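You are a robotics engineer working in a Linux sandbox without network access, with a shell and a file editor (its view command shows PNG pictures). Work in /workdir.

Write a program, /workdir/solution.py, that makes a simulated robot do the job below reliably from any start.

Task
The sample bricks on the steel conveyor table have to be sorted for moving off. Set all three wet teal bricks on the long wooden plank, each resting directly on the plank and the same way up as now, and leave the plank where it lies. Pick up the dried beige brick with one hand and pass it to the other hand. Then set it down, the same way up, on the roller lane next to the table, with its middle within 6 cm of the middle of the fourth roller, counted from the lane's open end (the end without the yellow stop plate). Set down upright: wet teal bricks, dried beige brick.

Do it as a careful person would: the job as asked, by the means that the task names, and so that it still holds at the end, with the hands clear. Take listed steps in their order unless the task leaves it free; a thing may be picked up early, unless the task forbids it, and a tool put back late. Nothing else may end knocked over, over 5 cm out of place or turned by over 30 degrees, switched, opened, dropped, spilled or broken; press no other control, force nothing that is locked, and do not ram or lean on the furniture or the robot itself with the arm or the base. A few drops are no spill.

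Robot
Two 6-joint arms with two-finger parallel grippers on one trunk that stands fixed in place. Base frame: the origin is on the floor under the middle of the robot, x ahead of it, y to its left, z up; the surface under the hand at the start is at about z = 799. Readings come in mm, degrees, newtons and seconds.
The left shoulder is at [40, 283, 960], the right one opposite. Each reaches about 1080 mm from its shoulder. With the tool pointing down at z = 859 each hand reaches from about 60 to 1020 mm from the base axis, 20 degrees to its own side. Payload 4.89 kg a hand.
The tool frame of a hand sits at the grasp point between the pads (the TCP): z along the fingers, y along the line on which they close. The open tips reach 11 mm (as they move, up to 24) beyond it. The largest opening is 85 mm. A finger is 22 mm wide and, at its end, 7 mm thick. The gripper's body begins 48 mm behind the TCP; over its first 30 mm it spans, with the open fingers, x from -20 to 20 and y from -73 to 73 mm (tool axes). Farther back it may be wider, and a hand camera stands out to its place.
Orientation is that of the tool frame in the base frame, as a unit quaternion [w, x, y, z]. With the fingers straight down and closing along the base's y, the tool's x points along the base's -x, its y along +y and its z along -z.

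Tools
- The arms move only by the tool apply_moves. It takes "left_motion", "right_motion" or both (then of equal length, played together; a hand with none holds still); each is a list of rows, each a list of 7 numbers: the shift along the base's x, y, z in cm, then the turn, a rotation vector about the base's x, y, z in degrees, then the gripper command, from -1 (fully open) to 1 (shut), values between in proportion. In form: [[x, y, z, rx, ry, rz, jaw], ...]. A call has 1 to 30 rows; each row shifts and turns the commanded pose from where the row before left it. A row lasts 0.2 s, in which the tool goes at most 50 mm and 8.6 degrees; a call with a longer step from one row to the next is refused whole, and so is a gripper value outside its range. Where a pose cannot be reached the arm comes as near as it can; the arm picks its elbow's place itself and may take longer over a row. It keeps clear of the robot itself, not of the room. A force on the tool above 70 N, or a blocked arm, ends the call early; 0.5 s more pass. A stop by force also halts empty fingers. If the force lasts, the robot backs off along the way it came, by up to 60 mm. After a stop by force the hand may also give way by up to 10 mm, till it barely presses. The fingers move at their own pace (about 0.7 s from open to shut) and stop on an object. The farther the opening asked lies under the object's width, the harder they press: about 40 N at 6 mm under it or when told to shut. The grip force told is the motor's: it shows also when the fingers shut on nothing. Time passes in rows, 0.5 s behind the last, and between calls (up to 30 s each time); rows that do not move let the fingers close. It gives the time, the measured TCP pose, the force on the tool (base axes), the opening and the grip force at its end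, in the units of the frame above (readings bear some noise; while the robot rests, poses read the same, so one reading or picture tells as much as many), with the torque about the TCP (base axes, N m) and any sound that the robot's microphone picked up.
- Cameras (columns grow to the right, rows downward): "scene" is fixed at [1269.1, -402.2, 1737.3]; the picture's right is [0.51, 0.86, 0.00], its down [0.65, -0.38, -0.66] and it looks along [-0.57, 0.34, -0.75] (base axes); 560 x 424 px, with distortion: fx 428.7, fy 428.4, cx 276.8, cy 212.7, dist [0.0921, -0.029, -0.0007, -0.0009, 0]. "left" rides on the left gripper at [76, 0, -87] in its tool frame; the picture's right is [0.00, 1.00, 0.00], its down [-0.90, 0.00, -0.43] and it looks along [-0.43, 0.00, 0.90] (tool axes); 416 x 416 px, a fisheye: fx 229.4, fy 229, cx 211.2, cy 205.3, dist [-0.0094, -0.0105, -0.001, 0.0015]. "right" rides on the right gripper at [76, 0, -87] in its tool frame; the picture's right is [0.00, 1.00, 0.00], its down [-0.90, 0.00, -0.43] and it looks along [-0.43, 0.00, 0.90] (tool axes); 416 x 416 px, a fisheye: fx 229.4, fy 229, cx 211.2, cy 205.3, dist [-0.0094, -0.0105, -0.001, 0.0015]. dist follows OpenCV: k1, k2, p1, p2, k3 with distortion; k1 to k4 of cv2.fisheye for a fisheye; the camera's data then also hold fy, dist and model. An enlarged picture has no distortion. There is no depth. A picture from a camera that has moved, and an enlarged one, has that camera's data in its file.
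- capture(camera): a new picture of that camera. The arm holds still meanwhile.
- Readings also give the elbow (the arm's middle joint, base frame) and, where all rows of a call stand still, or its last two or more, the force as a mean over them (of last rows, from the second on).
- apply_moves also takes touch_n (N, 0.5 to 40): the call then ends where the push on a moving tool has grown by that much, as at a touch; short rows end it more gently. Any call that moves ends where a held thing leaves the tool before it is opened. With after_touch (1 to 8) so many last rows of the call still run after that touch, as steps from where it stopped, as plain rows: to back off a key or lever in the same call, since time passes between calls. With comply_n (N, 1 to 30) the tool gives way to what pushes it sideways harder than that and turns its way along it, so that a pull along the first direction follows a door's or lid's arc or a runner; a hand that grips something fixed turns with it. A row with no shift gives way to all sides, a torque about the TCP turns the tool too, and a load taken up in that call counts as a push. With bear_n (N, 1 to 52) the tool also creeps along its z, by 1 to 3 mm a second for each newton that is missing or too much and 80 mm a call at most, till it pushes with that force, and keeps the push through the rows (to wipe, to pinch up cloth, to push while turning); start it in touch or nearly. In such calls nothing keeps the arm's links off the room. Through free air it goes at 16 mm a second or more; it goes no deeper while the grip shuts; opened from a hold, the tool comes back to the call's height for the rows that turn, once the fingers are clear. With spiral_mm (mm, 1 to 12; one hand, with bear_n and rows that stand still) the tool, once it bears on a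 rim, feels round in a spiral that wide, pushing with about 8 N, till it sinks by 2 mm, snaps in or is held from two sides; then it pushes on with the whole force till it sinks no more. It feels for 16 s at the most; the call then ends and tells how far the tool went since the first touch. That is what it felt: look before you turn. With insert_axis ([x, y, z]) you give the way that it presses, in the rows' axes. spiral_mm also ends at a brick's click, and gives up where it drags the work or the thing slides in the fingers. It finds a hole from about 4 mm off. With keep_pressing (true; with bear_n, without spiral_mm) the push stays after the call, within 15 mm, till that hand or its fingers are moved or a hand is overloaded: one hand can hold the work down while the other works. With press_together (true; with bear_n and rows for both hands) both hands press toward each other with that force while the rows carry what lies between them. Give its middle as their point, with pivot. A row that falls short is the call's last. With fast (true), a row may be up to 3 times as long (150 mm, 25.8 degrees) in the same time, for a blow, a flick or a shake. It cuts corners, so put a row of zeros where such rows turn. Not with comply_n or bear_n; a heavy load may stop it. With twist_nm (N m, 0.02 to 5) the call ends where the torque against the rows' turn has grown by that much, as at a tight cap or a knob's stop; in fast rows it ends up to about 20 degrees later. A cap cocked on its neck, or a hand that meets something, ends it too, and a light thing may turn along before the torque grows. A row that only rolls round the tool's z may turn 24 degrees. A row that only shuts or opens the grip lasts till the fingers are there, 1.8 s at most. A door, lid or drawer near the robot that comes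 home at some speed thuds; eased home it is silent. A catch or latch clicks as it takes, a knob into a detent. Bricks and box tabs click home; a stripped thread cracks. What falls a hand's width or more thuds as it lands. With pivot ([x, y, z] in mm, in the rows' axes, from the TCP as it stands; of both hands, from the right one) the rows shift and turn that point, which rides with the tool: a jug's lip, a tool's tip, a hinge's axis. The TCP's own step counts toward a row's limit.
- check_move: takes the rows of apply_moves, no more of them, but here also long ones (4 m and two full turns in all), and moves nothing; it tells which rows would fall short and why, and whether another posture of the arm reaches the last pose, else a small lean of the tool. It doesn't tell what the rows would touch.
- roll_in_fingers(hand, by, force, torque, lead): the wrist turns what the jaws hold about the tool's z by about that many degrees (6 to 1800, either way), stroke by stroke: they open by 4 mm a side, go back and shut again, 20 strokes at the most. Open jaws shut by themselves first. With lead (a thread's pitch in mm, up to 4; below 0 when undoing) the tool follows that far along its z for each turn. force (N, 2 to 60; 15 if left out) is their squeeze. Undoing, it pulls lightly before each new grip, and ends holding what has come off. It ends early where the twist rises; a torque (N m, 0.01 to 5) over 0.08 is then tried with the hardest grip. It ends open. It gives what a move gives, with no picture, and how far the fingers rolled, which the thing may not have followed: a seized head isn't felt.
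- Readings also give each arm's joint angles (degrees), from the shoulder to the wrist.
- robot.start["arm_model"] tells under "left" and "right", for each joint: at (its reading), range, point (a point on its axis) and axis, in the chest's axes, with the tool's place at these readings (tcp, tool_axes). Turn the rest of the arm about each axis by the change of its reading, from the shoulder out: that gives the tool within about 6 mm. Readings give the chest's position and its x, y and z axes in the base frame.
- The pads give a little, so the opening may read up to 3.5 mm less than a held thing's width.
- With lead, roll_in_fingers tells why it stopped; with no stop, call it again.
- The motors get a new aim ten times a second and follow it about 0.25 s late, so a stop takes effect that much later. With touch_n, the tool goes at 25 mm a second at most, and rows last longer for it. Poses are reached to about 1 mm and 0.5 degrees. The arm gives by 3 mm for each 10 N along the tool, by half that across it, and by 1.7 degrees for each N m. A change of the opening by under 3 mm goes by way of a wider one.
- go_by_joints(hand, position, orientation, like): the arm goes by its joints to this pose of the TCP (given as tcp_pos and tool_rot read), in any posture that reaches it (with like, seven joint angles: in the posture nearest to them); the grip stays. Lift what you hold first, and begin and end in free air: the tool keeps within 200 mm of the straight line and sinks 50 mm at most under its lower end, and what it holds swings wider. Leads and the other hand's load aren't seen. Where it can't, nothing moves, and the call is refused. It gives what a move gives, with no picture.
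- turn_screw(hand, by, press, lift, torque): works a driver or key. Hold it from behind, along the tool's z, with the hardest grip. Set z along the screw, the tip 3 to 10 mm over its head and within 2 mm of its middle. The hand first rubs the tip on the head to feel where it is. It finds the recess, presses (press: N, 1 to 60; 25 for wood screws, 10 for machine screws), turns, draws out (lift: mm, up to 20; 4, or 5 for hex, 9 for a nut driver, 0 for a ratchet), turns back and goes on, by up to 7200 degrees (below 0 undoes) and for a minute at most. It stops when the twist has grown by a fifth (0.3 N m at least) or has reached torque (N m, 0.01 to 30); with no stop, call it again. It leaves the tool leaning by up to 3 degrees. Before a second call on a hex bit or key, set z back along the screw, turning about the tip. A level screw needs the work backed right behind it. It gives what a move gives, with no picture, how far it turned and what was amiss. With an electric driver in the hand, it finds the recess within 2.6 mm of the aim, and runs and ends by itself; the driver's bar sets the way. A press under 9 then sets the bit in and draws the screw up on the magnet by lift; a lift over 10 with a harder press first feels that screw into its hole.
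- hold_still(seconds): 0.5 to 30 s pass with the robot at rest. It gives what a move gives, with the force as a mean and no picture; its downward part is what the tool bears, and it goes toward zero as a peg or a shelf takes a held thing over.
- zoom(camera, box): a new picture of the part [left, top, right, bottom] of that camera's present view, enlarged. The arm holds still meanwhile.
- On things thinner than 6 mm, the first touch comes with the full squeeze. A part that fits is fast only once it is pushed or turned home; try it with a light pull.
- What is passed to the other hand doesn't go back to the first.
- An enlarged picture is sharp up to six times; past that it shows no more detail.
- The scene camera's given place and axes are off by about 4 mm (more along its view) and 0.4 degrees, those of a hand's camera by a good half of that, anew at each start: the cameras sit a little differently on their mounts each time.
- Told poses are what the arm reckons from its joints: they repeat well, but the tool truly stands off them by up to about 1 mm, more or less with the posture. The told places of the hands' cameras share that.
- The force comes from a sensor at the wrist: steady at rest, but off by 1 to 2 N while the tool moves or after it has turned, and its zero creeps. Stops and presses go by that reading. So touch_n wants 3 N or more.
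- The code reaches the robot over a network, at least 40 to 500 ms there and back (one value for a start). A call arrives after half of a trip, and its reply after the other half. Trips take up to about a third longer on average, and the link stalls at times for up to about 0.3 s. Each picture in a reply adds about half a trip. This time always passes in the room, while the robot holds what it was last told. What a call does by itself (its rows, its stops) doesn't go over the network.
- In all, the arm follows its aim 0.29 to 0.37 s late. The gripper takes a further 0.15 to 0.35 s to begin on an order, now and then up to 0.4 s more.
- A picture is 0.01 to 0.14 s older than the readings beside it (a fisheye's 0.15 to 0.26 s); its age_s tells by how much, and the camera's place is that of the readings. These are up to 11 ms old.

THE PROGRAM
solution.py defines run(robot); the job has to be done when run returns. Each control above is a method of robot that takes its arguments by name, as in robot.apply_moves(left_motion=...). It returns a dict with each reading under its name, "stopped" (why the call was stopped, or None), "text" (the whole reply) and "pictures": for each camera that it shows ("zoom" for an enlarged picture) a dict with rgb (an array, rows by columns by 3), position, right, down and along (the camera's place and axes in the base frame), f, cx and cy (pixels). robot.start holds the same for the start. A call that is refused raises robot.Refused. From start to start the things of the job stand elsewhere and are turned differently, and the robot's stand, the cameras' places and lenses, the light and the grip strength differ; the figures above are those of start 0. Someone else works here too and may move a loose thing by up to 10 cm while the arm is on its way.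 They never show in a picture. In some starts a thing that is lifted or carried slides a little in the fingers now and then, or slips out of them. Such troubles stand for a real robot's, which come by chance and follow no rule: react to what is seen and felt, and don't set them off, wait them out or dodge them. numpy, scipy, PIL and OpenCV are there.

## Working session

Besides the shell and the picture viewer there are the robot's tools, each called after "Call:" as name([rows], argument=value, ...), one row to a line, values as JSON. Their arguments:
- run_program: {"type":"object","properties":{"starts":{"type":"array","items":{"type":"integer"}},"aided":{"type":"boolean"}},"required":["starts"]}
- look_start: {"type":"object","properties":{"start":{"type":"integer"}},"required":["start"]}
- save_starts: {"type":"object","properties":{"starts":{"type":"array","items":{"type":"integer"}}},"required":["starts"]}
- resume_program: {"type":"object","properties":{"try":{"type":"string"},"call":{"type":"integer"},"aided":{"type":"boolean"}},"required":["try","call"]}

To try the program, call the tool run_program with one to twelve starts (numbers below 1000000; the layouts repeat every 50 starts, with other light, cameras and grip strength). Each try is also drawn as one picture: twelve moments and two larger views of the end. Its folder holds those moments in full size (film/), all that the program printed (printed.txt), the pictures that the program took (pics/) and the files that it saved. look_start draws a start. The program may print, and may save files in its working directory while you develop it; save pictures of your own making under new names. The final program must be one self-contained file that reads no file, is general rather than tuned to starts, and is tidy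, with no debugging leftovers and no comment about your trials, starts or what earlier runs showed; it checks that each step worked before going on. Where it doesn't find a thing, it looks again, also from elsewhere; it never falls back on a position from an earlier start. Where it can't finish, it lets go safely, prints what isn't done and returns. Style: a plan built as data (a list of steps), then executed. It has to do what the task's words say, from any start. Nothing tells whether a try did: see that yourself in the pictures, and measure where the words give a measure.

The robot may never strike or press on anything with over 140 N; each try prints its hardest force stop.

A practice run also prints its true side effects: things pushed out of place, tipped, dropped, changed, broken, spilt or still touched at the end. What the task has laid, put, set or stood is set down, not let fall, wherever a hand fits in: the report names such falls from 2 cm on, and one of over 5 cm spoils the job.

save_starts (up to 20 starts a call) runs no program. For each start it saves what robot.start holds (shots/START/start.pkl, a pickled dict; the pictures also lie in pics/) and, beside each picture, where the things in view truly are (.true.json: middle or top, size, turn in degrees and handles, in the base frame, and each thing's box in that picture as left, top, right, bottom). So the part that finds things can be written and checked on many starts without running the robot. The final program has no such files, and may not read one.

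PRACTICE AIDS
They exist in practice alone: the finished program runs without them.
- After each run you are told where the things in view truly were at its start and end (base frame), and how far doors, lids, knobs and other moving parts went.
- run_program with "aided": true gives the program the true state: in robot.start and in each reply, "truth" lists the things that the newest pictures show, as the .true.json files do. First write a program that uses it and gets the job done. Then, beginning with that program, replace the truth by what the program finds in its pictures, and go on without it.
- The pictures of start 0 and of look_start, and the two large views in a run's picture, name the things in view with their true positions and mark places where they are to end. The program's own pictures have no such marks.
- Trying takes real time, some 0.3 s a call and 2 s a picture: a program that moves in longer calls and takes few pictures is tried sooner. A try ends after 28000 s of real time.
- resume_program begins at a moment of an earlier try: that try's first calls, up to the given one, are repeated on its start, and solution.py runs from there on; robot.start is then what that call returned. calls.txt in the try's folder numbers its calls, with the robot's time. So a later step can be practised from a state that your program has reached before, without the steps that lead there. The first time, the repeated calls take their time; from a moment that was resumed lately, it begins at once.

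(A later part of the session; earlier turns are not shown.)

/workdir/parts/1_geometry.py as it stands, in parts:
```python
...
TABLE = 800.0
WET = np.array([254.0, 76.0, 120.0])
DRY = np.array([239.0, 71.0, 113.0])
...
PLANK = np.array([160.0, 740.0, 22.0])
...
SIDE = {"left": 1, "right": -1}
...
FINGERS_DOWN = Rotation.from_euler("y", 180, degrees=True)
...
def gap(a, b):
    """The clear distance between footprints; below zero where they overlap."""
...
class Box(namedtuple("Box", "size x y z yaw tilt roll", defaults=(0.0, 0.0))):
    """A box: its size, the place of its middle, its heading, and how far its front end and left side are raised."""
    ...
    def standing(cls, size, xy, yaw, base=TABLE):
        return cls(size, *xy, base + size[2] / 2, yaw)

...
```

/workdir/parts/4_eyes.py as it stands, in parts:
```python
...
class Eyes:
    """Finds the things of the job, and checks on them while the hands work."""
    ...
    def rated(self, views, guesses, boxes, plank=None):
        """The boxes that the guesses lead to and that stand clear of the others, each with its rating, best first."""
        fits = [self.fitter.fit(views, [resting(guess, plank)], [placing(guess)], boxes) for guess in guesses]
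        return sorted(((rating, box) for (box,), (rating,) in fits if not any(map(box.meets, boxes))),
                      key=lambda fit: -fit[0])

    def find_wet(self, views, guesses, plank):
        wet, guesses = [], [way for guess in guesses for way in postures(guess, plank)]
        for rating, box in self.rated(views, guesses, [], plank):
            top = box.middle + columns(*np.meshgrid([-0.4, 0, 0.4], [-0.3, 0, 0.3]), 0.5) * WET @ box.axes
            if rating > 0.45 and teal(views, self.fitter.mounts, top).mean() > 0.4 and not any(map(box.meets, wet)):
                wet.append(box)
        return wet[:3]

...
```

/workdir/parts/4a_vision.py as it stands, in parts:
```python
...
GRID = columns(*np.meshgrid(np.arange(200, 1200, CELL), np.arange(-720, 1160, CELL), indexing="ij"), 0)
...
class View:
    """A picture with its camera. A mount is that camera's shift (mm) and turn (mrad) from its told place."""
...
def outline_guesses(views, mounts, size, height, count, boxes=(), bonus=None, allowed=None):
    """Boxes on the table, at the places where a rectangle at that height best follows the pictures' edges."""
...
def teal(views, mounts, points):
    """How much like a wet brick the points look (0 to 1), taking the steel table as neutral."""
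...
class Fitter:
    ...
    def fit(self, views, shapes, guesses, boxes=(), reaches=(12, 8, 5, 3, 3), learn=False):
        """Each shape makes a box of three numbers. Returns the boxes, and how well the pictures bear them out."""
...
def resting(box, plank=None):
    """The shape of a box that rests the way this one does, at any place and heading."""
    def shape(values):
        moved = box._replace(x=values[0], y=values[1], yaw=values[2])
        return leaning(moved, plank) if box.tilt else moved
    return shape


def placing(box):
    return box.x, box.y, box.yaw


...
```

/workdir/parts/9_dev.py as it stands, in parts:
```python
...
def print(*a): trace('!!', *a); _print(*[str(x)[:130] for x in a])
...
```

Call:
run_program(starts=[30,31,32,33,34,35], aided=false)

```text
start 30: the program ran to its end; ended at 523 s after 299 calls; force stops 0; side effects: none; picture: runs/037_start30/film.png
truly, at the start (base frame, mm): wet brick middle [575.0, 584.0, 860.0], turned -165.0 degrees; wooden plank middle [830.0, 477.0, 811.0], turned 0.0 degrees; wet brick middle [623.0, 163.0, 860.0], turned 115.0 degrees; wet brick middle [599.0, 399.0, 860.0], turned -168.0 degrees; dried brick middle [648.0, 799.0, 856.0], turned -72.0 degrees; roller lane top [570.0, -280.0, 800.0], turned -90.0 degrees; third lane roller middle [563.0, -280.0, 780.0], turned to 0.0 degrees (shut 0.0, open 360.0); fourth lane roller middle [607.0, -280.0, 780.0], turned to 0.0 degrees (shut 0.0, open 360.0); second lane roller middle [519.0, -280.0, 780.0], turned to 0.0 degrees (shut 0.0, open 360.0); fifth lane roller middle [651.0, -280.0, 780.0], turned to 0.0 degrees (shut 0.0, open 360.0); first lane roller middle [475.0, -280.0, 780.0], turned to 0.0 degrees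 (shut 0.0, open 360.0); sixth lane roller middle [695.0, -280.0, 780.0], turned to 0.0 degrees (shut 0.0, open 360.0); seventh lane roller middle [739.0, -280.0, 780.0], turned to 0.0 degrees (shut 0.0, open 360.0); eighth lane roller middle [783.0, -280.0, 780.0], turned to 0.0 degrees (shut 0.0, open 360.0); ninth lane roller middle [827.0, -280.0, 780.0], turned to 0.0 degrees (shut 0.0, open 360.0); tenth lane roller middle [871.0, -280.0, 780.0], turned to 0.0 degrees (shut 0.0, open 360.0)
truly, at the end (base frame, mm): wet brick middle [813.0, 552.0, 882.0], turned 180.0 degrees; wooden plank middle [831.0, 477.0, 811.0], turned 0.0 degrees; wet brick middle [811.0, 243.0, 882.0], turned 179.0 degrees; wet brick middle [810.0, 371.0, 882.0], turned 179.0 degrees; dried brick middle [613.0, -271.0, 856.0], turned 180.0 degrees
truly, parts that move: third lane roller turns from 0 (shut) to 360 (open) degrees: 0 at the start, 0 to 0.6 on the way, 0.6 at the end; fourth lane roller turns from 0 (shut) to 360 (open) degrees: 0 at the start, 0 to 0.6 on the way, 0.6 at the end; second lane roller turns from 0 (shut) to 360 (open) degrees: 0 at the start, 0 to 0.6 on the way, 0.6 at the end; fifth lane roller turns from 0 (shut) to 360 (open) degrees: 0 at the start, 0 to 0.6 on the way, 0.6 at the end; first lane roller turns from 0 (shut) to 360 (open) degrees: 0 at the start, 0 to 0.6 on the way, 0.6 at the end; sixth lane roller turns from 0 (shut) to 360 (open) degrees: 0 at the start, 0 to 0.6 on the way, 0.6 at the end; seventh lane roller turns from 0 (shut) to 360 (open) degrees: 0 at the start, 0 to 0.6 on the way, 0.6 at the end; eighth lane roller turns from 0 (shut) to 360 (open) degrees: 0 at the start, 0 to 0.6 on the way, 0.6 at the end

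start 31: the program ran to its end; ended at 759 s after 378 calls; force stops 0; side effects: none; picture: runs/037_start31/film.png
truly, at the start (base frame, mm): wet brick middle [478.0, 350.0, 860.0], turned 0.0 degrees; wooden plank middle [729.0, 269.0, 811.0], turned 177.0 degrees; wet brick middle [478.0, -10.0, 860.0], turned 0.0 degrees; wet brick middle [508.0, 164.0, 860.0], turned -51.0 degrees; dried brick middle [491.0, 454.0, 856.0], turned 172.0 degrees; roller lane top [520.0, -330.0, 800.0], turned -90.0 degrees; fifth lane roller middle [601.0, -330.0, 780.0], turned to 0.0 degrees (shut 0.0, open 360.0); sixth lane roller middle [645.0, -330.0, 780.0], turned to 0.0 degrees (shut 0.0, open 360.0); fourth lane roller middle [557.0, -330.0, 780.0], turned to 0.0 degrees (shut 0.0, open 360.0); seventh lane roller middle [689.0, -330.0, 780.0], turned to 0.0 degrees (shut 0.0, open 360.0); third lane roller middle [513.0, -330.0, 780.0], turned to 0.0 degrees (shut 0.0, open 360.0); eighth lane roller middle [733.0, -330.0, 780.0], turned to 0.0 degrees (shut 0.0, open 360.0); second lane roller middle [469.0, -330.0, 780.0], turned to 0.0 degrees (shut 0.0, open 360.0); ninth lane roller middle [777.0, -330.0, 780.0], turned to 0.0 degrees (shut 0.0, open 360.0); first lane roller middle [425.0, -330.0, 780.0], turned to 0.0 degrees (shut 0.0, open 360.0); tenth lane roller middle [821.0, -330.0, 780.0], turned to 0.0 degrees (shut 0.0, open 360.0)
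truly, at the end (base frame, mm): wet brick middle [478.0, 350.0, 860.0], turned 0.0 degrees; wooden plank middle [730.0, 269.0, 811.0], turned 177.0 degrees; wet brick middle [692.0, -26.0, 882.0], turned -3.0 degrees; wet brick middle [704.0, 209.0, 882.0], turned -3.0 degrees; dried brick middle [491.0, 454.0, 856.0], turned 172.0 degrees; roller lane top [520.0, -330.0, 800.0], turned -90.0 degrees; first lane roller middle [425.0, -330.0, 780.0], turned to 0.0 degrees (shut 0.0, open 360.0); second lane roller middle [469.0, -330.0, 780.0], turned to 0.0 degrees (shut 0.0, open 360.0)
truly, parts that move: fifth lane roller turns from 0 (shut) to 360 (open) degrees: 0 at the start, 0 to 0 on the way, 0 at the end; sixth lane roller turns from 0 (shut) to 360 (open) degrees: 0 at the start, 0 to 0 on the way, 0 at the end; fourth lane roller turns from 0 (shut) to 360 (open) degrees: 0 at the start, 0 to 0 on the way, 0 at the end; seventh lane roller turns from 0 (shut) to 360 (open) degrees: 0 at the start, 0 to 0 on the way, 0 at the end; third lane roller turns from 0 (shut) to 360 (open) degrees: 0 at the start, 0 to 0 on the way, 0 at the end; eighth lane roller turns from 0 (shut) to 360 (open) degrees: 0 at the start, 0 to 0 on the way, 0 at the end; second lane roller turns from 0 (shut) to 360 (open) degrees: 0 at the start, 0 to 0 on the way, 0 at the end; ninth lane roller turns from 0 (shut) to 360 (open) degrees: 0 at the start, 0 to 0 on the way, 0 at the end
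While trying to prop the first wet brick on the plank: stopped in row 10 (left hand): the force on the tool changed by as much as was asked; the commanded pose now lies on the row's line, as far along as the tool got
While trying to prop the second wet brick on the plank: the brick has slid to the finger tips and needs a new grip
While trying to prop the second wet brick on the plank: the brick has slid to the finger tips and needs a new grip
While trying to prop the third wet brick on the plank: no way leads to a free place on the plank
While trying to prop the third wet brick on the plank: stopped in row 10 (left hand): the force on the tool changed by as much as was asked; the commanded pose now lies on the row's line, as far along as the tool got
While trying to prop the third wet brick on the plank: no way leads to a free place on the plank
While trying to prop the third wet brick on the plank: stopped in row 10 (left hand): the force on the tool changed by as much as was asked; the commanded pose now lies on the row's line, as far along as the tool got
While trying to prop the third wet brick on the plank: stopped in row 10 (left hand): the force on the tool changed by as much as was asked; the commanded pose now lies on the row's line, as far along as the tool got
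While trying to prop the third wet brick on the plank: stopped in row 11 (left hand): the force on the tool changed by as much as was asked; the commanded pose now lies on the row's line, as far along as the tool got
While trying to prop the third wet brick on the plank: no way leads to a free place on the plank
While trying to prop the third wet brick on the plank: stopped in row 10 (left hand): the force on the tool changed by as much as was asked; the commanded pose now lies on the row's line, as far along as the tool got
While trying to prop the third wet brick on the plank: no way leads to a free place on the plank
Not done: prop the third wet brick on the plank; push the third wet brick onto the plank; pick up the dried brick; pass the dried brick to the other hand; set the dried brick on the fourth roller

start 32: the program ran to its end; ended at 503 s after 310 calls; force stops 0; side effects: none; picture: runs/037_start32/film.png
truly, at the start (base frame, mm): wet brick middle [504.0, 413.0, 860.0], turned 154.0 degrees; wooden plank middle [859.0, 350.0, 811.0], turned 0.0 degrees; wet brick middle [555.0, 5.0, 860.0], turned 30.0 degrees; wet brick middle [631.0, 221.0, 860.0], turned -160.0 degrees; dried brick middle [539.0, 724.0, 856.0], turned -16.0 degrees; roller lane top [520.0, -280.0, 800.0], turned -90.0 degrees; third lane roller middle [513.0, -280.0, 780.0], turned to 0.0 degrees (shut 0.0, open 360.0); fourth lane roller middle [557.0, -280.0, 780.0], turned to 0.0 degrees (shut 0.0, open 360.0); second lane roller middle [469.0, -280.0, 780.0], turned to 0.0 degrees (shut 0.0, open 360.0); fifth lane roller middle [601.0, -280.0, 780.0], turned to 0.0 degrees (shut 0.0, open 360.0); first lane roller middle [425.0, -280.0, 780.0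], turned to 0.0 degrees (shut 0.0, open 360.0); sixth lane roller middle [645.0, -280.0, 780.0], turned to 0.0 degrees (shut 0.0, open 360.0); seventh lane roller middle [689.0, -280.0, 780.0], turned to 0.0 degrees (shut 0.0, open 360.0); eighth lane roller middle [733.0, -280.0, 780.0], turned to 0.0 degrees (shut 0.0, open 360.0); ninth lane roller middle [777.0, -280.0, 780.0], turned to 0.0 degrees (shut 0.0, open 360.0)
truly, at the end (base frame, mm): wet brick middle [841.0, 464.0, 882.0], turned 180.0 degrees; wooden plank middle [860.0, 350.0, 811.0], turned 0.0 degrees; wet brick middle [839.0, 52.0, 882.0], turned -1.0 degrees; wet brick middle [839.0, 177.0, 882.0], turned 179.0 degrees; dried brick middle [559.0, -281.0, 856.0], turned 180.0 degrees
truly, parts that move: third lane roller turns from 0 (shut) to 360 (open) degrees: 0 at the start, 0 to 0.1 on the way, 0 at the end; fourth lane roller turns from 0 (shut) to 360 (open) degrees: 0 at the start, 0 to 0.1 on the way, 0 at the end; second lane roller turns from 0 (shut) to 360 (open) degrees: 0 at the start, 0 to 0.1 on the way, 0 at the end; fifth lane roller turns from 0 (shut) to 360 (open) degrees: 0 at the start, 0 to 0.1 on the way, 0 at the end; first lane roller turns from 0 (shut) to 360 (open) degrees: 0 at the start, 0 to 0.1 on the way, 0 at the end; sixth lane roller turns from 0 (shut) to 360 (open) degrees: 0 at the start, 0 to 0.1 on the way, 0 at the end; seventh lane roller turns from 0 (shut) to 360 (open) degrees: 0 at the start, 0 to 0.1 on the way, 0 at the end; eighth lane roller turns from 0 (shut) to 360 (open) degrees: 0 at the start, 0 to 0.1 on the way, 0 at the end

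start 33: the program ran to its end; ended at 616 s after 358 calls; force stops 0; side effects: none; picture: runs/037_start33/film.png
truly, at the start (base frame, mm): wet brick middle [548.0, 477.0, 860.0], turned 10.0 degrees; wooden plank middle [780.0, 363.0, 811.0], turned 0.0 degrees; wet brick middle [529.0, -36.0, 860.0], turned 165.0 degrees; wet brick middle [529.0, 272.0, 860.0], turned 71.0 degrees; dried brick middle [587.0, 782.0, 856.0], turned 97.0 degrees; roller lane top [520.0, -380.0, 800.0], turned -90.0 degrees; third lane roller middle [513.0, -380.0, 780.0], turned to 0.0 degrees (shut 0.0, open 360.0); fourth lane roller middle [557.0, -380.0, 780.0], turned to 0.0 degrees (shut 0.0, open 360.0); second lane roller middle [469.0, -380.0, 780.0], turned to 0.0 degrees (shut 0.0, open 360.0); fifth lane roller middle [601.0, -380.0, 780.0], turned to 0.0 degrees (shut 0.0, open 360.0); first lane roller middle [425.0, -380.0, 780.0], turned to 0.0 degrees (shut 0.0, open 360.0); sixth lane roller middle [645.0, -380.0, 780.0], turned to 0.0 degrees (shut 0.0, open 360.0); seventh lane roller middle [689.0, -380.0, 780.0], turned to 0.0 degrees (shut 0.0, open 360.0)
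truly, at the end (base frame, mm): wet brick middle [762.0, 452.0, 882.0], turned -1.0 degrees; wooden plank middle [781.0, 363.0, 811.0], turned 0.0 degrees; wet brick middle [760.0, 71.0, 882.0], turned 178.0 degrees; wet brick middle [763.0, 206.0, 882.0], turned 4.0 degrees; dried brick middle [558.0, -380.0, 856.0], turned 0.0 degrees; first lane roller middle [425.0, -380.0, 780.0], turned to 0.0 degrees (shut 0.0, open 360.0); second lane roller middle [469.0, -380.0, 780.0], turned to 0.0 degrees (shut 0.0, open 360.0); third lane roller middle [513.0, -380.0, 780.0], turned to 0.0 degrees (shut 0.0, open 360.0)
truly, parts that move: third lane roller turns from 0 (shut) to 360 (open) degrees: 0 at the start, 0 to 0 on the way, 0 at the end; fourth lane roller turns from 0 (shut) to 360 (open) degrees: 0 at the start, 0 to 0 on the way, 0 at the end; second lane roller turns from 0 (shut) to 360 (open) degrees: 0 at the start, 0 to 0 on the way, 0 at the end; fifth lane roller turns from 0 (shut) to 360 (open) degrees: 0 at the start, 0 to 0 on the way, 0 at the end; first lane roller turns from 0 (shut) to 360 (open) degrees: 0 at the start, 0 to 0 on the way, 0 at the end; sixth lane roller turns from 0 (shut) to 360 (open) degrees: 0 at the start, 0 to 0 on the way, 0 at the end; seventh lane roller turns from 0 (shut) to 360 (open) degrees: 0 at the start, 0 to 0 on the way, 0 at the end; eighth lane roller turns from 0 (shut) to 360 (open) degrees: 0 at the start, 0 to 0 on the way, 0 at the end
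While trying to prop the first wet brick on the plank: the brick no longer hangs in the hand
While trying to push the third wet brick onto the plank: the brick has slid to the finger tips and needs a new grip

start 34: the program ran to its end; ended at 279 s after 162 calls; force stops 0; side effects: none; picture: runs/037_start34/film.png
truly, at the start (base frame, mm): wet brick middle [660.0, 616.0, 860.0], turned 118.0 degrees; wooden plank middle [890.0, 348.0, 811.0], turned 178.0 degrees; wet brick middle [650.0, 63.0, 860.0], turned 60.0 degrees; wet brick middle [643.0, 332.0, 860.0], turned 146.0 degrees; dried brick middle [608.0, 881.0, 856.0], turned -65.0 degrees; roller lane top [620.0, -330.0, 800.0], turned -90.0 degrees; third lane roller middle [613.0, -330.0, 780.0], turned to 0.0 degrees (shut 0.0, open 360.0); fourth lane roller middle [657.0, -330.0, 780.0], turned to 0.0 degrees (shut 0.0, open 360.0); second lane roller middle [569.0, -330.0, 780.0], turned to 0.0 degrees (shut 0.0, open 360.0); fifth lane roller middle [701.0, -330.0, 780.0], turned to 0.0 degrees (shut 0.0, open 360.0); first lane roller middle [525.0, -330.0, 780.0], turned to 0.0 degrees (shut 0.0, open 360.0); sixth lane roller middle [745.0, -330.0, 780.0], turned to 0.0 degrees (shut 0.0, open 360.0); seventh lane roller middle [789.0, -330.0, 780.0], turned to 0.0 degrees (shut 0.0, open 360.0); eighth lane roller middle [833.0, -330.0, 780.0], turned to 0.0 degrees (shut 0.0, open 360.0); ninth lane roller middle [877.0, -330.0, 780.0], turned to 0.0 degrees (shut 0.0, open 360.0); tenth lane roller middle [921.0, -330.0, 780.0], turned to 0.0 degrees (shut 0.0, open 360.0)
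truly, at the end (base frame, mm): wet brick middle [660.0, 616.0, 860.0], turned 118.0 degrees; wooden plank middle [890.0, 348.0, 811.0], turned 178.0 degrees; wet brick middle [650.0, 63.0, 860.0], turned 60.0 degrees; wet brick middle [643.0, 332.0, 860.0], turned 146.0 degrees; dried brick middle [608.0, 881.0, 856.0], turned -65.0 degrees; roller lane top [620.0, -330.0, 800.0], turned -90.0 degrees
truly, parts that move: third lane roller turns from 0 (shut) to 360 (open) degrees: 0 at the start, 0 to 0 on the way, 0 at the end; fourth lane roller turns from 0 (shut) to 360 (open) degrees: 0 at the start, 0 to 0 on the way, 0 at the end; second lane roller turns from 0 (shut) to 360 (open) degrees: 0 at the start, 0 to 0 on the way, 0 at the end; fifth lane roller turns from 0 (shut) to 360 (open) degrees: 0 at the start, 0 to 0 on the way, 0 at the end; first lane roller turns from 0 (shut) to 360 (open) degrees: 0 at the start, 0 to 0 on the way, 0 at the end; sixth lane roller turns from 0 (shut) to 360 (open) degrees: 0 at the start, 0 to 0 on the way, 0 at the end; seventh lane roller turns from 0 (shut) to 360 (open) degrees: 0 at the start, 0 to 0 on the way, 0 at the end; eighth lane roller turns from 0 (shut) to 360 (open) degrees: 0 at the start, 0 to 0 on the way, 0 at the end
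While trying to prop the first wet brick on the plank: cannot find the dried brick standing upright
While trying to prop the first wet brick on the plank: cannot find the dried brick standing upright
While trying to prop the first wet brick on the plank: cannot find the dried brick standing upright
While trying to prop the first wet brick on the plank: cannot find the dried brick standing upright
While trying to prop the first wet brick on the plank: cannot find the dried brick standing upright
While trying to prop the first wet brick on the plank: cannot find the dried brick standing upright
While trying to prop the first wet brick on the plank: cannot find the dried brick standing upright
While trying to prop the first wet brick on the plank: cannot find the dried brick standing upright
While trying to prop the first wet brick on the plank: cannot find the dried brick standing upright
Not done: prop the first wet brick on the plank; push the first wet brick onto the plank; prop the second wet brick on the plank; push the second wet brick onto the plank; prop the third wet brick on the plank; push the third wet brick onto the plank; pick up the dried brick; pass the dried brick to the other hand; set the dried brick on the fourth roller

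start 35: the program ran to its end; ended at 584 s after 350 calls; force stops 1, the hardest at 70 N; side effects: none; picture: runs/037_start35/film.png
truly, at the start (base frame, mm): wet brick middle [601.0, 326.0, 860.0], turned -12.0 degrees; wooden plank middle [943.0, 336.0, 811.0], turned -179.0 degrees; wet brick middle [657.0, -129.0, 860.0], turned -12.0 degrees; wet brick middle [637.0, 121.0, 860.0], turned -144.0 degrees; dried brick middle [681.0, 566.0, 856.0], turned -155.0 degrees; roller lane top [620.0, -380.0, 800.0], turned -90.0 degrees; first lane roller middle [525.0, -380.0, 780.0], turned to 0.0 degrees (shut 0.0, open 360.0); second lane roller middle [569.0, -380.0, 780.0], turned to 0.0 degrees (shut 0.0, open 360.0); third lane roller middle [613.0, -380.0, 780.0], turned to 0.0 degrees (shut 0.0, open 360.0); fourth lane roller middle [657.0, -380.0, 780.0], turned to 0.0 degrees (shut 0.0, open 360.0); fifth lane roller middle [701.0, -380.0, 780.0], turned to 0.0 degrees (shut 0.0, open 360.0); sixth lane roller middle [745.0, -380.0, 780.0], turned to 0.0 degrees (shut 0.0, open 360.0); seventh lane roller middle [789.0, -380.0, 780.0], turned to 0.0 degrees (shut 0.0, open 360.0); eighth lane roller middle [833.0, -380.0, 780.0], turned to 0.0 degrees (shut 0.0, open 360.0)
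truly, at the end (base frame, mm): wet brick middle [923.0, 363.0, 882.0], turned 1.0 degrees; wooden plank middle [944.0, 336.0, 811.0], turned -178.0 degrees; wet brick middle [926.0, 185.0, 882.0], turned 2.0 degrees; wet brick middle [927.0, 48.0, 882.0], turned -179.0 degrees; dried brick middle [649.0, -381.0, 856.0], turned 1.0 degrees; first lane roller middle [525.0, -380.0, 780.0], turned to 0.0 degrees (shut 0.0, open 360.0)
truly, parts that move: first lane roller turns from 0 (shut) to 360 (open) degrees: 0 at the start, 0 to 0 on the way, 0 at the end; second lane roller turns from 0 (shut) to 360 (open) degrees: 0 at the start, 0 to 0 on the way, 0 at the end; third lane roller turns from 0 (shut) to 360 (open) degrees: 0 at the start, 0 to 0 on the way, 0 at the end; fourth lane roller turns from 0 (shut) to 360 (open) degrees: 0 at the start, 0 to 0 on the way, 0 at the end; fifth lane roller turns from 0 (shut) to 360 (open) degrees: 0 at the start, 0 to 0 on the way, 0 at the end; sixth lane roller turns from 0 (shut) to 360 (open) degrees: 0 at the start, 0 to 0 on the way, 0 at the end; seventh lane roller turns from 0 (shut) to 360 (open) degrees: 0 at the start, 0 to 0 on the way, 0 at the end; eighth lane roller turns from 0 (shut) to 360 (open) degrees: 0 at the start, 0 to 0 on the way, 0 at the end
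While trying to prop the first wet brick on the plank: the brick has slid to the finger tips and needs a new grip
```

View /workdir/runs/037_start31/film.png

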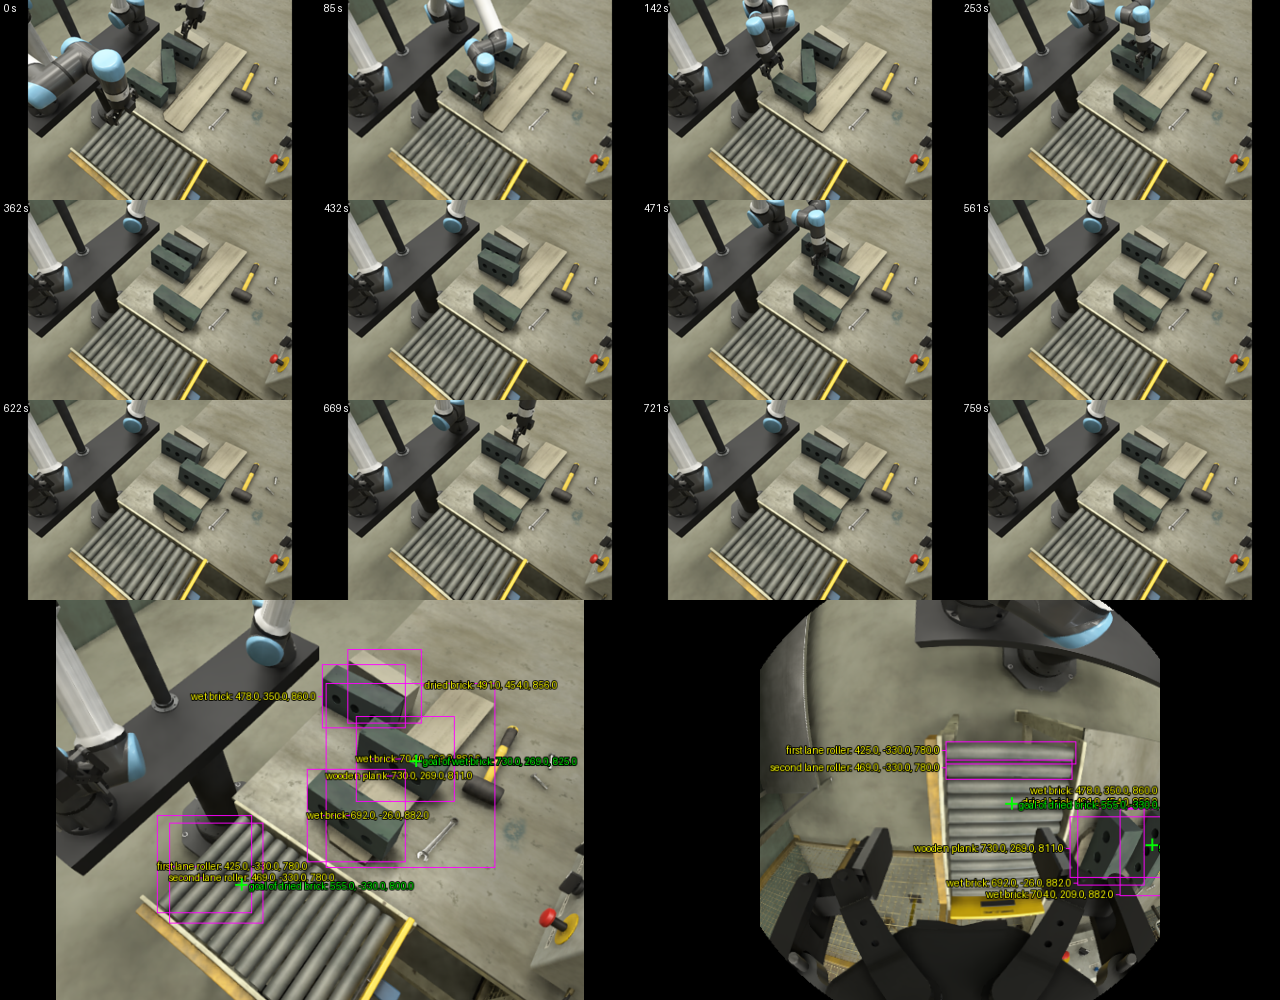

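View /workdir/runs/037_start34/film.png

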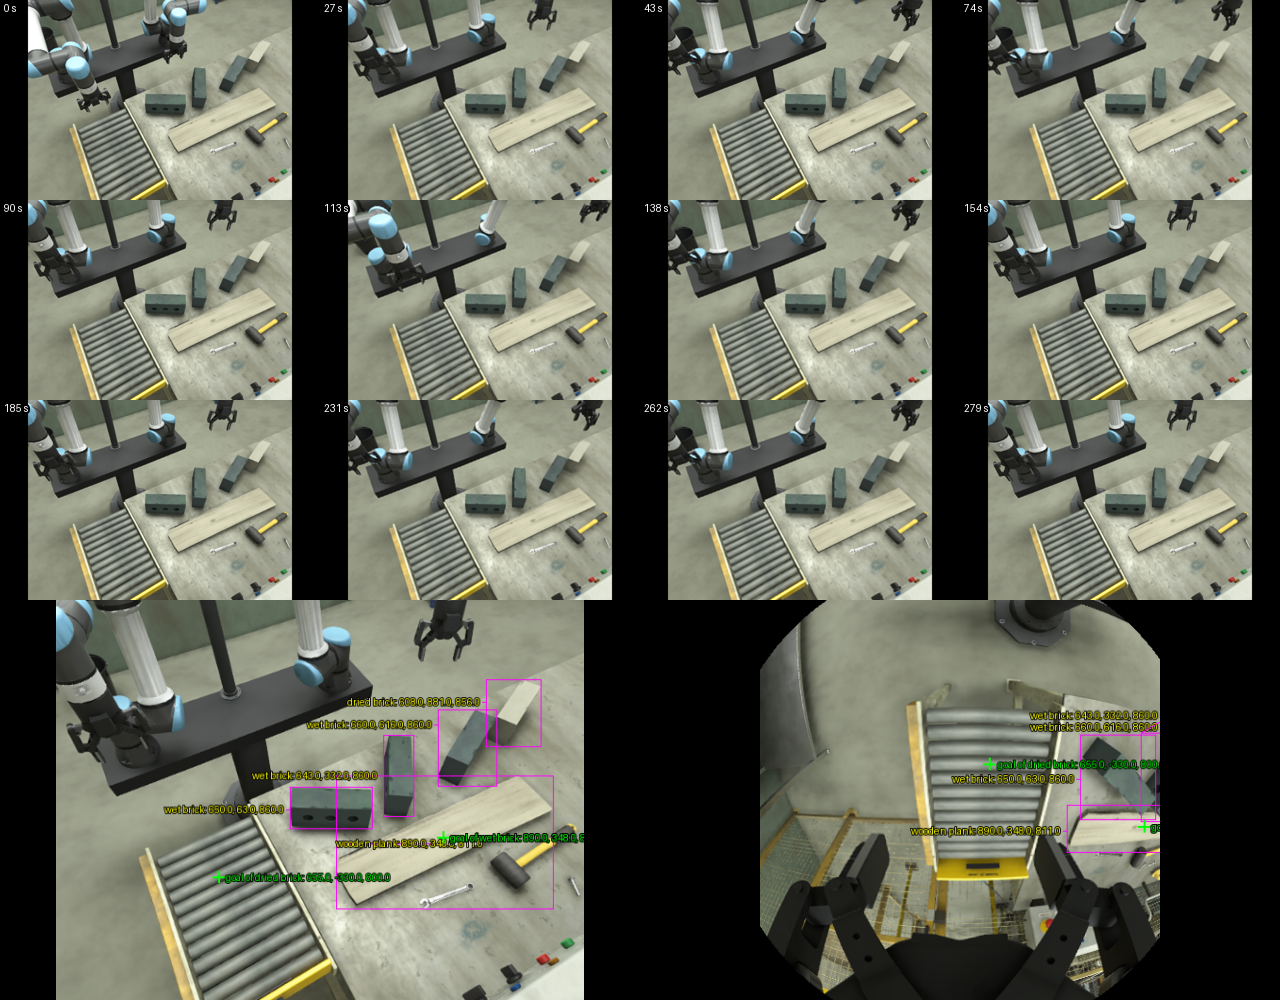

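```bash
cd /workdir; ls runs/037_start31 runs/037_start34; ls runs/037_start34/pics | head -30; ls runs/037_start31/pics | wc -l; head -c 1500 runs/037_start31/calls.txt; ls dev; cat runs/037_start34/pics/$(ls runs/037_start34/pics | grep json | head -1)
```

```text
runs/037_start31:
calls.txt
film
film.png
pics
printed.txt
solution.py

runs/037_start34:
calls.txt
film
film.png
pics
printed.txt
solution.py
000_left.json
000_left.png
000_right.json
000_right.png
000_scene.json
000_scene.png
002_left.json
002_left.png
003_right.json
003_right.png
006_left.json
006_left.png
008_left.json
008_left.png
009_right.json
009_right.png
010_scene.json
010_scene.png
013_left.json
013_left.png
014_right.json
014_right.png
016_left.json
016_left.png
017_right.json
017_right.png
020_left.json
020_left.png
021_scene.json
021_scene.png
382
1 3.7 s apply_moves
2 4.1 s capture
3 4.7 s capture
4 8.9 s apply_moves
5 9.3 s capture
6 13.4 s apply_moves
7 13.8 s capture
8 14.6 s capture
9 15.2 s capture
10 25.3 s apply_moves
11 25.8 s capture
12 26.4 s capture
13 28.8 s apply_moves
14 29.3 s capture
15 29.9 s capture
16 32.0 s apply_moves
17 34.9 s apply_moves
18 36.5 s hold_still
19 38.8 s apply_moves
20 40.8 s apply_moves
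21 44.7 s apply_moves
22 45.2 s capture
23 45.9 s capture
24 50.0 s apply_moves
25 50.5 s capture
26 54.6 s apply_moves
27 55.0 s capture
28 55.6 s capture
29 56.2 s capture
30 67.3 s apply_moves
31 67.8 s capture
32 68.4 s capture
33 71.1 s apply_moves
34 71.6 s capture
35 72.3 s capture
36 74.5 s apply_moves
37 78.2 s apply_moves
38 81.0 s apply_moves
39 82.7 s apply_moves
40 84.8 s apply_moves
41 85.2 s capture
42 85.9 s capture
43 87.0 s capture
44 87.9 s capture
45 92.2 s apply_moves
46 92.7 s capture
47 93.3 s capture
48 96.6 s apply_moves
49 97.1 s capture
50 97.8 s capture
51 101.1 s apply_moves
52 103.0 s apply_moves
53 104.8 s apply_moves
54 107.5 s apply_moves
55 109.8 s apply_moves
56 111.8 s apply_moves
57 115.6 s apply_moves
58 116.1 s capture
59 116.7 s capture
60 120.8 s apply_moves
61 121.3 s capture
62 125.4 s apply_moves
63 125.8 s capture
64 126.5 s capture
65 127.2 s capture
66 137.4 s apply_moves
67 137.9 s capture
68 138.5 s capture
69 141.2 s apply_moves
70 141.6 s capture
71 142.2 s capture
72 144.6 s apply_moves
73 148.4 s apply_moves
74 151.0 s apply_moves
75 153.9 s applaided.py
bad_drop.pkl
bad_move.pkl
base.py
build.sh
cam.py
ctest.py
data.py
etest.py
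exp1.py
exp2.py
exp3.py
exp4.py
exp5.py
exp6.py
exp7.py
final_v1.py
g2.py
g3.py
g4.py
g5.py
g6.py
gather.py
gd.py
gd2.py
gev.py
gp.py
grid.py
gsel.py
gset.py
gtest.py
gvar.py
hole.py
lane0.py
lane1.py
links.py
m0.png
m1.png
m2.png
m3.png
m4.png
o1.txt
o2.txt
ov.py
p3.py
p4.py
parts_v1
parts_v2
parts_v3
parts_v4
plantest.py
plantest2.py
plantest3.py
plantest4.py
r1.py
r2.py
r3.py
ranks.py
sheet.py
sub.py
summ.py
sumry.sh
sv.py
sv2.py
sv3.py
t.py
v.png
vtest.py
vtest2.py
{"position": [451.5, 189.6, 1181.3], "right": [0.0011, 1.0, 0.0009], "down": [0.9043, -0.0013, 0.427], "along": [0.427, 0.0004, -0.9043], "f": 229.4, "cx": 211.2, "cy": 205.3, "fy": 229.0, "dist": [-0.0094, -0.0105, -0.001, 0.0015], "model": "fisheye", "age_s": 0.22}
```

```bash
cd /workdir; python3 - <<'P'
from PIL import Image
import glob
d='runs/037_start34/pics/'
fs=['002_left','006_left','008_left','013_left','016_left','020_left']
W=Image.new('RGB',(416*3,416*2))
for i,f in enumerate(fs): W.paste(Image.open(d+f+'.png'),(416*(i%3),416*(i//3)))
W.save('dev/v.png')
P
cat dev/sv.py; cat dev/base.py; sed -n 1,30p runs/037_start34/calls.txt; tail -40 runs/037_start31/calls.txt
```

```text
"""replay all surveys of runs offline; report errors"""
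import sys, glob, pickle
from multiprocessing import Pool
src = ''.join(open(f'/workdir/parts/{n}.py').read() for n in '1_geometry 4a_vision 4_eyes'.split()); exec(src)
cv2.setNumThreads(1); np.set_printoptions(precision=1, suppress=True, linewidth=200)
def view(e): return View(e['cam'], e['pic'], e['pose'][e['cam']] if e['cam'] in SIDE else None)
def surveys(run):
    L = pickle.load(open(run + '/log.pkl', 'rb'))['log']; buf = []
    for e in L:
        if e['tag'] == 'survey':
            buf.append(e)
            if e['cam'] == 'scene': yield buf; buf = []
def errs(E, buf):
    tr = [t for e in buf[::-1] for t in e['truth'] or []]; s = E.scene; out = []
    for name, boxes in (('wet', s.wet), ('dried', [s.dry]), ('plank', [s.plank])):
        T = [t for t in tr if name in t['name']]
        out += [round(min(np.linalg.norm(b.middle - t['centre']) for t in T)) if T else -1 for b in boxes]
    return out
def one(run):
    E = Eyes(None, None); out = []
    for k, buf in enumerate(surveys(run)):
        if len(buf) != 6: continue
        m = E.make_out([view(x) for x in buf])
        out.append((run[-12:], k, round(buf[-1]['t']), m or errs(E, buf)))
    return out
if __name__ == '__main__':
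    runs = [r for p in sys.argv[1:] for r in sorted(glob.glob(f'/workdir/runs/{p}*'))]
    with Pool(2) as P: R = sum(P.map(one, runs, 1), [])
    for r in R:
        if isinstance(r[3], str) or max(r[3]) > 6: print(*r)
    A = np.array([r[3] for r in R if not isinstance(r[3], str)]); print(len(R), 'mean', A.mean(0), 'max', A.max(0))
import numpy as np, pickle, cv2
from scipy.spatial.transform import Rotation as Rot
np.set_printoptions(precision=2,suppress=True,linewidth=200)
def tool(yaw,lean=0.0):
    # yaw 0: camera toward -x ; lean>0: fingers point away from camera side
    return Rot.from_euler('z',yaw,degrees=True)*Rot.from_euler('y',180-lean,degrees=True)
class Bot:
    def __init__(s,robot):
        s.r=robot; s.last=robot.start; s.jaw={'left':-1,'right':-1}; s.truth=robot.start.get('truth')
    def pos(s,h): return np.array(s.last[h+'_tcp_pos'],float)
    def rot(s,h):
        w,x,y,z=s.last[h+'_tool_rot']; return Rot.from_quat([x,y,z,w])
    def note(s,rep):
        s.last={**s.last,**rep}
        if rep.get('truth'): s.truth=rep['truth']
        return rep
    def show(s,tag,h):
        l=s.last
        print(tag,h,'t',l['time_s'],'p',l[h+'_tcp_pos'],'eul',s.rot(h).as_euler('zyx',degrees=True),'F',l[h+'_wrist_force'],'M',l[h+'_moment'],'w',l[h+'_grip_width'],'g',l[h+'_grasp_force'],'stop',l['stopped'],'pics',list(l.get('pictures',{})))
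    def rows(s,h,p,R,step=40,ang=7):
        d=np.asarray(p,float)-s.pos(h); w=(R*s.rot(h).inv()).as_rotvec(degrees=True)
        n=int(max(1,np.ceil(np.linalg.norm(d)/step),np.ceil(np.linalg.norm(w)/ang)))
        return [[*(d/n/10),*(w/n),s.jaw[h]] for _ in range(n)]
    def go(s,h,p,R,step=40,ang=7,**k):
        rows=[[float(v) for v in r] for r in s.rows(h,p,R,step,ang)]
        for i in range(0,len(rows),30):
            s.note(s.r.apply_moves(**{h+'_motion':rows[i:i+30]},**k))
            if s.last['stopped']: break
        return s.last
    def rel(s,h,d,n=1,**k):
        return s.note(s.r.apply_moves(**{h+'_motion':[[d[0]/n/10,d[1]/n/10,d[2]/n/10,0,0,0,s.jaw[h]]]*n},**k))
    def grip(s,h,v,n=3):
        s.jaw[h]=v; return s.rel(h,[0,0,0],n)
    def things(s,name): return [t for t in s.truth if t['name']==name]
def project(pic,P):
    d=np.asarray(P,float)-pic['position']; x,y,z=d@pic['right'],d@pic['down'],d@pic['along']
    return pic['cx']+pic['f']*x/z, pic['cy']+pic['f']*y/z
1 3.3 s apply_moves
2 3.5 s capture
3 3.6 s capture
4 7.2 s apply_moves
5 7.4 s capture
6 11.0 s apply_moves
7 11.2 s capture
8 11.3 s capture
9 11.5 s capture
10 18.4 s apply_moves
11 18.5 s capture
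12 18.6 s capture
13 22.5 s apply_moves
14 22.6 s capture
15 22.8 s capture
16 26.8 s apply_moves
17 26.9 s capture
18 27.1 s capture
19 34.4 s apply_moves
20 34.5 s capture
21 34.7 s capture
22 38.3 s apply_moves
23 38.4 s capture
24 42.1 s apply_moves
25 42.2 s capture
26 42.4 s capture
27 42.6 s capture
28 49.6 s apply_moves
29 49.7 s capture
30 49.9 s capture
339 682.0 s apply_moves
340 684.1 s apply_moves
341 688.0 s apply_moves
342 688.3 s capture
343 689.0 s capture
344 693.2 s apply_moves
345 693.6 s capture
346 697.7 s apply_moves
347 698.2 s capture
348 698.9 s capture
349 699.5 s capture
350 709.1 s apply_moves
351 709.6 s capture
352 710.2 s capture
353 714.3 s apply_moves
354 714.8 s capture
355 718.9 s apply_moves
356 719.3 s capture
357 719.9 s capture
358 720.5 s capture
359 727.4 s apply_moves
360 727.8 s capture
361 728.4 s capture
362 730.8 s apply_moves
363 731.3 s capture
364 731.9 s capture
365 734.0 s apply_moves
366 737.1 s apply_moves
367 738.5 s hold_still
368 740.8 s apply_moves
369 742.9 s apply_moves
370 746.8 s apply_moves
371 747.2 s capture
372 747.8 s capture
373 752.1 s apply_moves
374 752.5 s capture
375 756.5 s apply_moves
376 757.0 s capture
377 757.6 s capture
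378 758.3 s capture
```

View /workdir/dev/v.png

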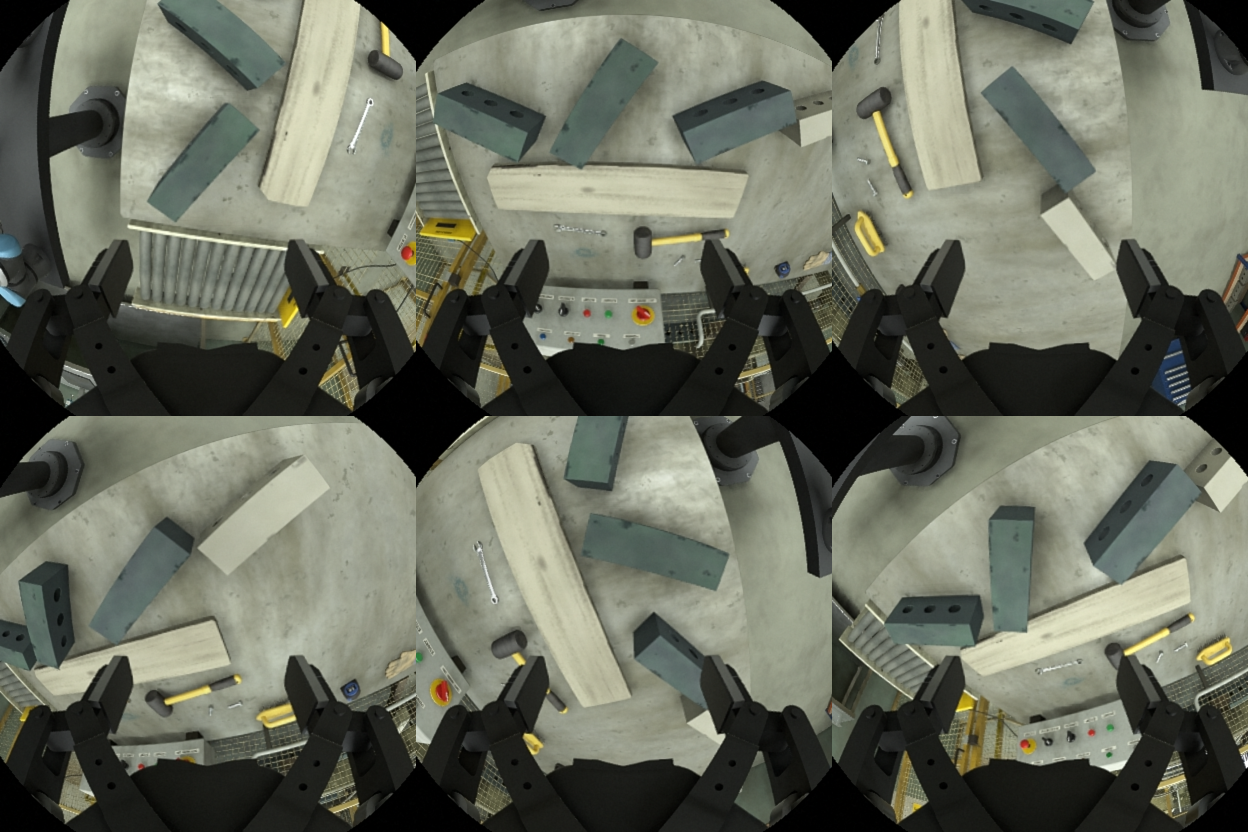

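```bash
cd /workdir; cat > dev/up.py <<'P'
"""load the pictures of an un-aided run"""
import glob, json, os, sys
from PIL import Image
src = ''.join(open(f'/workdir/parts/{n}.py').read() for n in '1_geometry 2_planner 4a_vision 4_eyes'.split()); exec(src)
cv2.setNumThreads(1); np.set_printoptions(precision=1, suppress=True, linewidth=200)
CAM = np.array([[0, 1, 0], [-0.904, 0, -0.427], [-0.427, 0, 0.904]])
def load(f):
    pic = json.load(open(f[:-4] + '.json')); pic['rgb'] = np.array(Image.open(f).convert('RGB')); cam = f[:-4].rsplit('_', 1)[1]; pose = None
    if cam in SIDE:
        A = np.array([pic[k] for k in ('right', 'down', 'along')]); R = Rotation.from_matrix(A.T @ CAM)
        pose = np.r_[pic['position'] - R.apply([76, 0, -87]), (R * FINGERS_DOWN.inv()).as_euler('ZYX', degrees=True)]
    v = View(cam, pic, pose); v.name = os.path.basename(f)[:-4]
    return v
def views_of(run): return [load(f) for f in sorted(glob.glob(f'/workdir/runs/{run}/pics/*.png'))[3:]]
def surveys_of(run):
    V = views_of(run); out = []
    for i in range(len(V) - 5):
        if [v.camera for v in V[i:i + 6]] == ['left', 'right', 'left', 'left', 'right', 'scene']: out.append(V[i:i + 6])
    return out
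P
cat > dev/t.py <<'P'
exec(open('/workdir/dev/up.py').read())
V = views_of('037_start34')
print([(v.name, None if v.hand_pose is None else v.hand_pose.round()) for v in V[:12]])
for n in (6, 12):
    views = V[:n]
    E = Eyes(None, None); mounts = E.fitter.mounts
    guesses = []
    for level in (TABLE + WET[2], TABLE + PLANK[2] + WET[2]):
        bonus = teal(views, mounts, GRID + [0, 0, level]) / 2
        guesses += outline_guesses(views, mounts, WET, level, 7, bonus=bonus)
    wet = E.find_wet(views, guesses, None); print([np.array(placing(b)) for b in wet])
    g = outline_guesses(views, mounts, DRY, TABLE + DRY[2], 8, wet)
    print('guesses', [np.array(placing(b)).round() for b in g])
    print([(round(r, 2), np.array(placing(b)).round()) for r, b in E.rated(views, g, wet)])
    T = Box.standing(DRY, [608, 881], -65)
    (b,), (r,) = E.fitter.fit(views, [resting(T)], [placing(T)], wet); print('true', r, placing(b), [gap(b.footprint, w.footprint) for w in wet])
P
python3 dev/t.py
```

```text
[('002_left', array([ 659.,  110., 1250.,  -80.,   -0.,    0.])), ('003_right', array([ 561., -349., 1202.,    0.,   -0.,   -0.])), ('006_left', array([ 640.,  381., 1251.,    0.,  -12.,   -0.])), ('008_left', array([ 660.,  641., 1251.,   80.,    0.,   -0.])), ('009_right', array([ 381., -450., 1202.,    0.,   -0.,   -0.])), ('010_scene', None), ('013_left', array([ 620.,  779., 1200.,  -20.,   -8.,    0.])), ('014_right', array([ 621., -300., 1253.,   -0.,   -8.,    0.])), ('016_left', array([ 700.,  330., 1221.,   70.,   -0.,   -0.])), ('017_right', array([ 501., -400., 1253.,   -0.,   -8.,   -0.])), ('020_left', array([ 559.,  450., 1231.,  -30.,  -15.,   -0.])), ('021_scene', None)]
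[array([648.4,  63. ,  59.8]), array([640.8, 331.2, -34.6]), array([659.5, 615.6, -61.7])]
guesses [array([645.,  76.,  60.]), array([633., 345., -33.]), array([ 948., -348.,  -90.]), array([ 800., -356.,  -90.]), array([ 764., -360.,  -90.]), array([ 870., -348.,  -87.]), array([ 692., -360.,  -90.]), array([650., 635., -60.])]
[(np.float64(0.64), array([ 763., -359.,  -90.])), (np.float64(0.59), array([ 696., -357.,  -89.])), (np.float64(0.59), array([ 798., -360.,  -90.])), (np.float64(0.53), array([ 866., -352.,  -90.])), (np.float64(0.52), array([ 943., -348.,  -90.]))]
true 0.7487639673656588 (np.float64(608.2092844460693), np.float64(880.3453180896407), np.float64(-64.54168450010917)) [np.float64(532.8131093118026), np.float64(304.99905850478495), np.float64(12.86807419550081)]
[array([648.5,  61.7,  59.7]), array([641.3, 330.9, -34.5]), array([658.9, 615.4, -61.7])]
guesses [array([633., 345., -33.]), array([643.,  73.,  60.]), array([ 796., -356.,  -90.]), array([ 764., -356.,  -90.]), array([ 860., -352.,  -90.]), array([ 828., -356.,  -90.]), array([ 692., -356.,  -90.]), array([ 951., -350.,   87.])]
[(np.float64(0.59), array([ 762., -358.,  -90.])), (np.float64(0.57), array([ 798., -357.,  -90.])), (np.float64(0.55), array([ 695., -357.,  -90.])), (np.float64(0.5), array([ 830., -358.,  -90.])), (np.float64(0.46), array([ 859., -350.,  -90.])), (np.float64(0.45), array([ 957., -352.,   90.]))]
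true 0.9042669341818507 (np.float64(606.9577912881177), np.float64(880.5248641531531), np.float64(-64.49708941492771)) [np.float64(534.6170822384795), np.float64(304.9693068179049), np.float64(13.431165198185283)]
```

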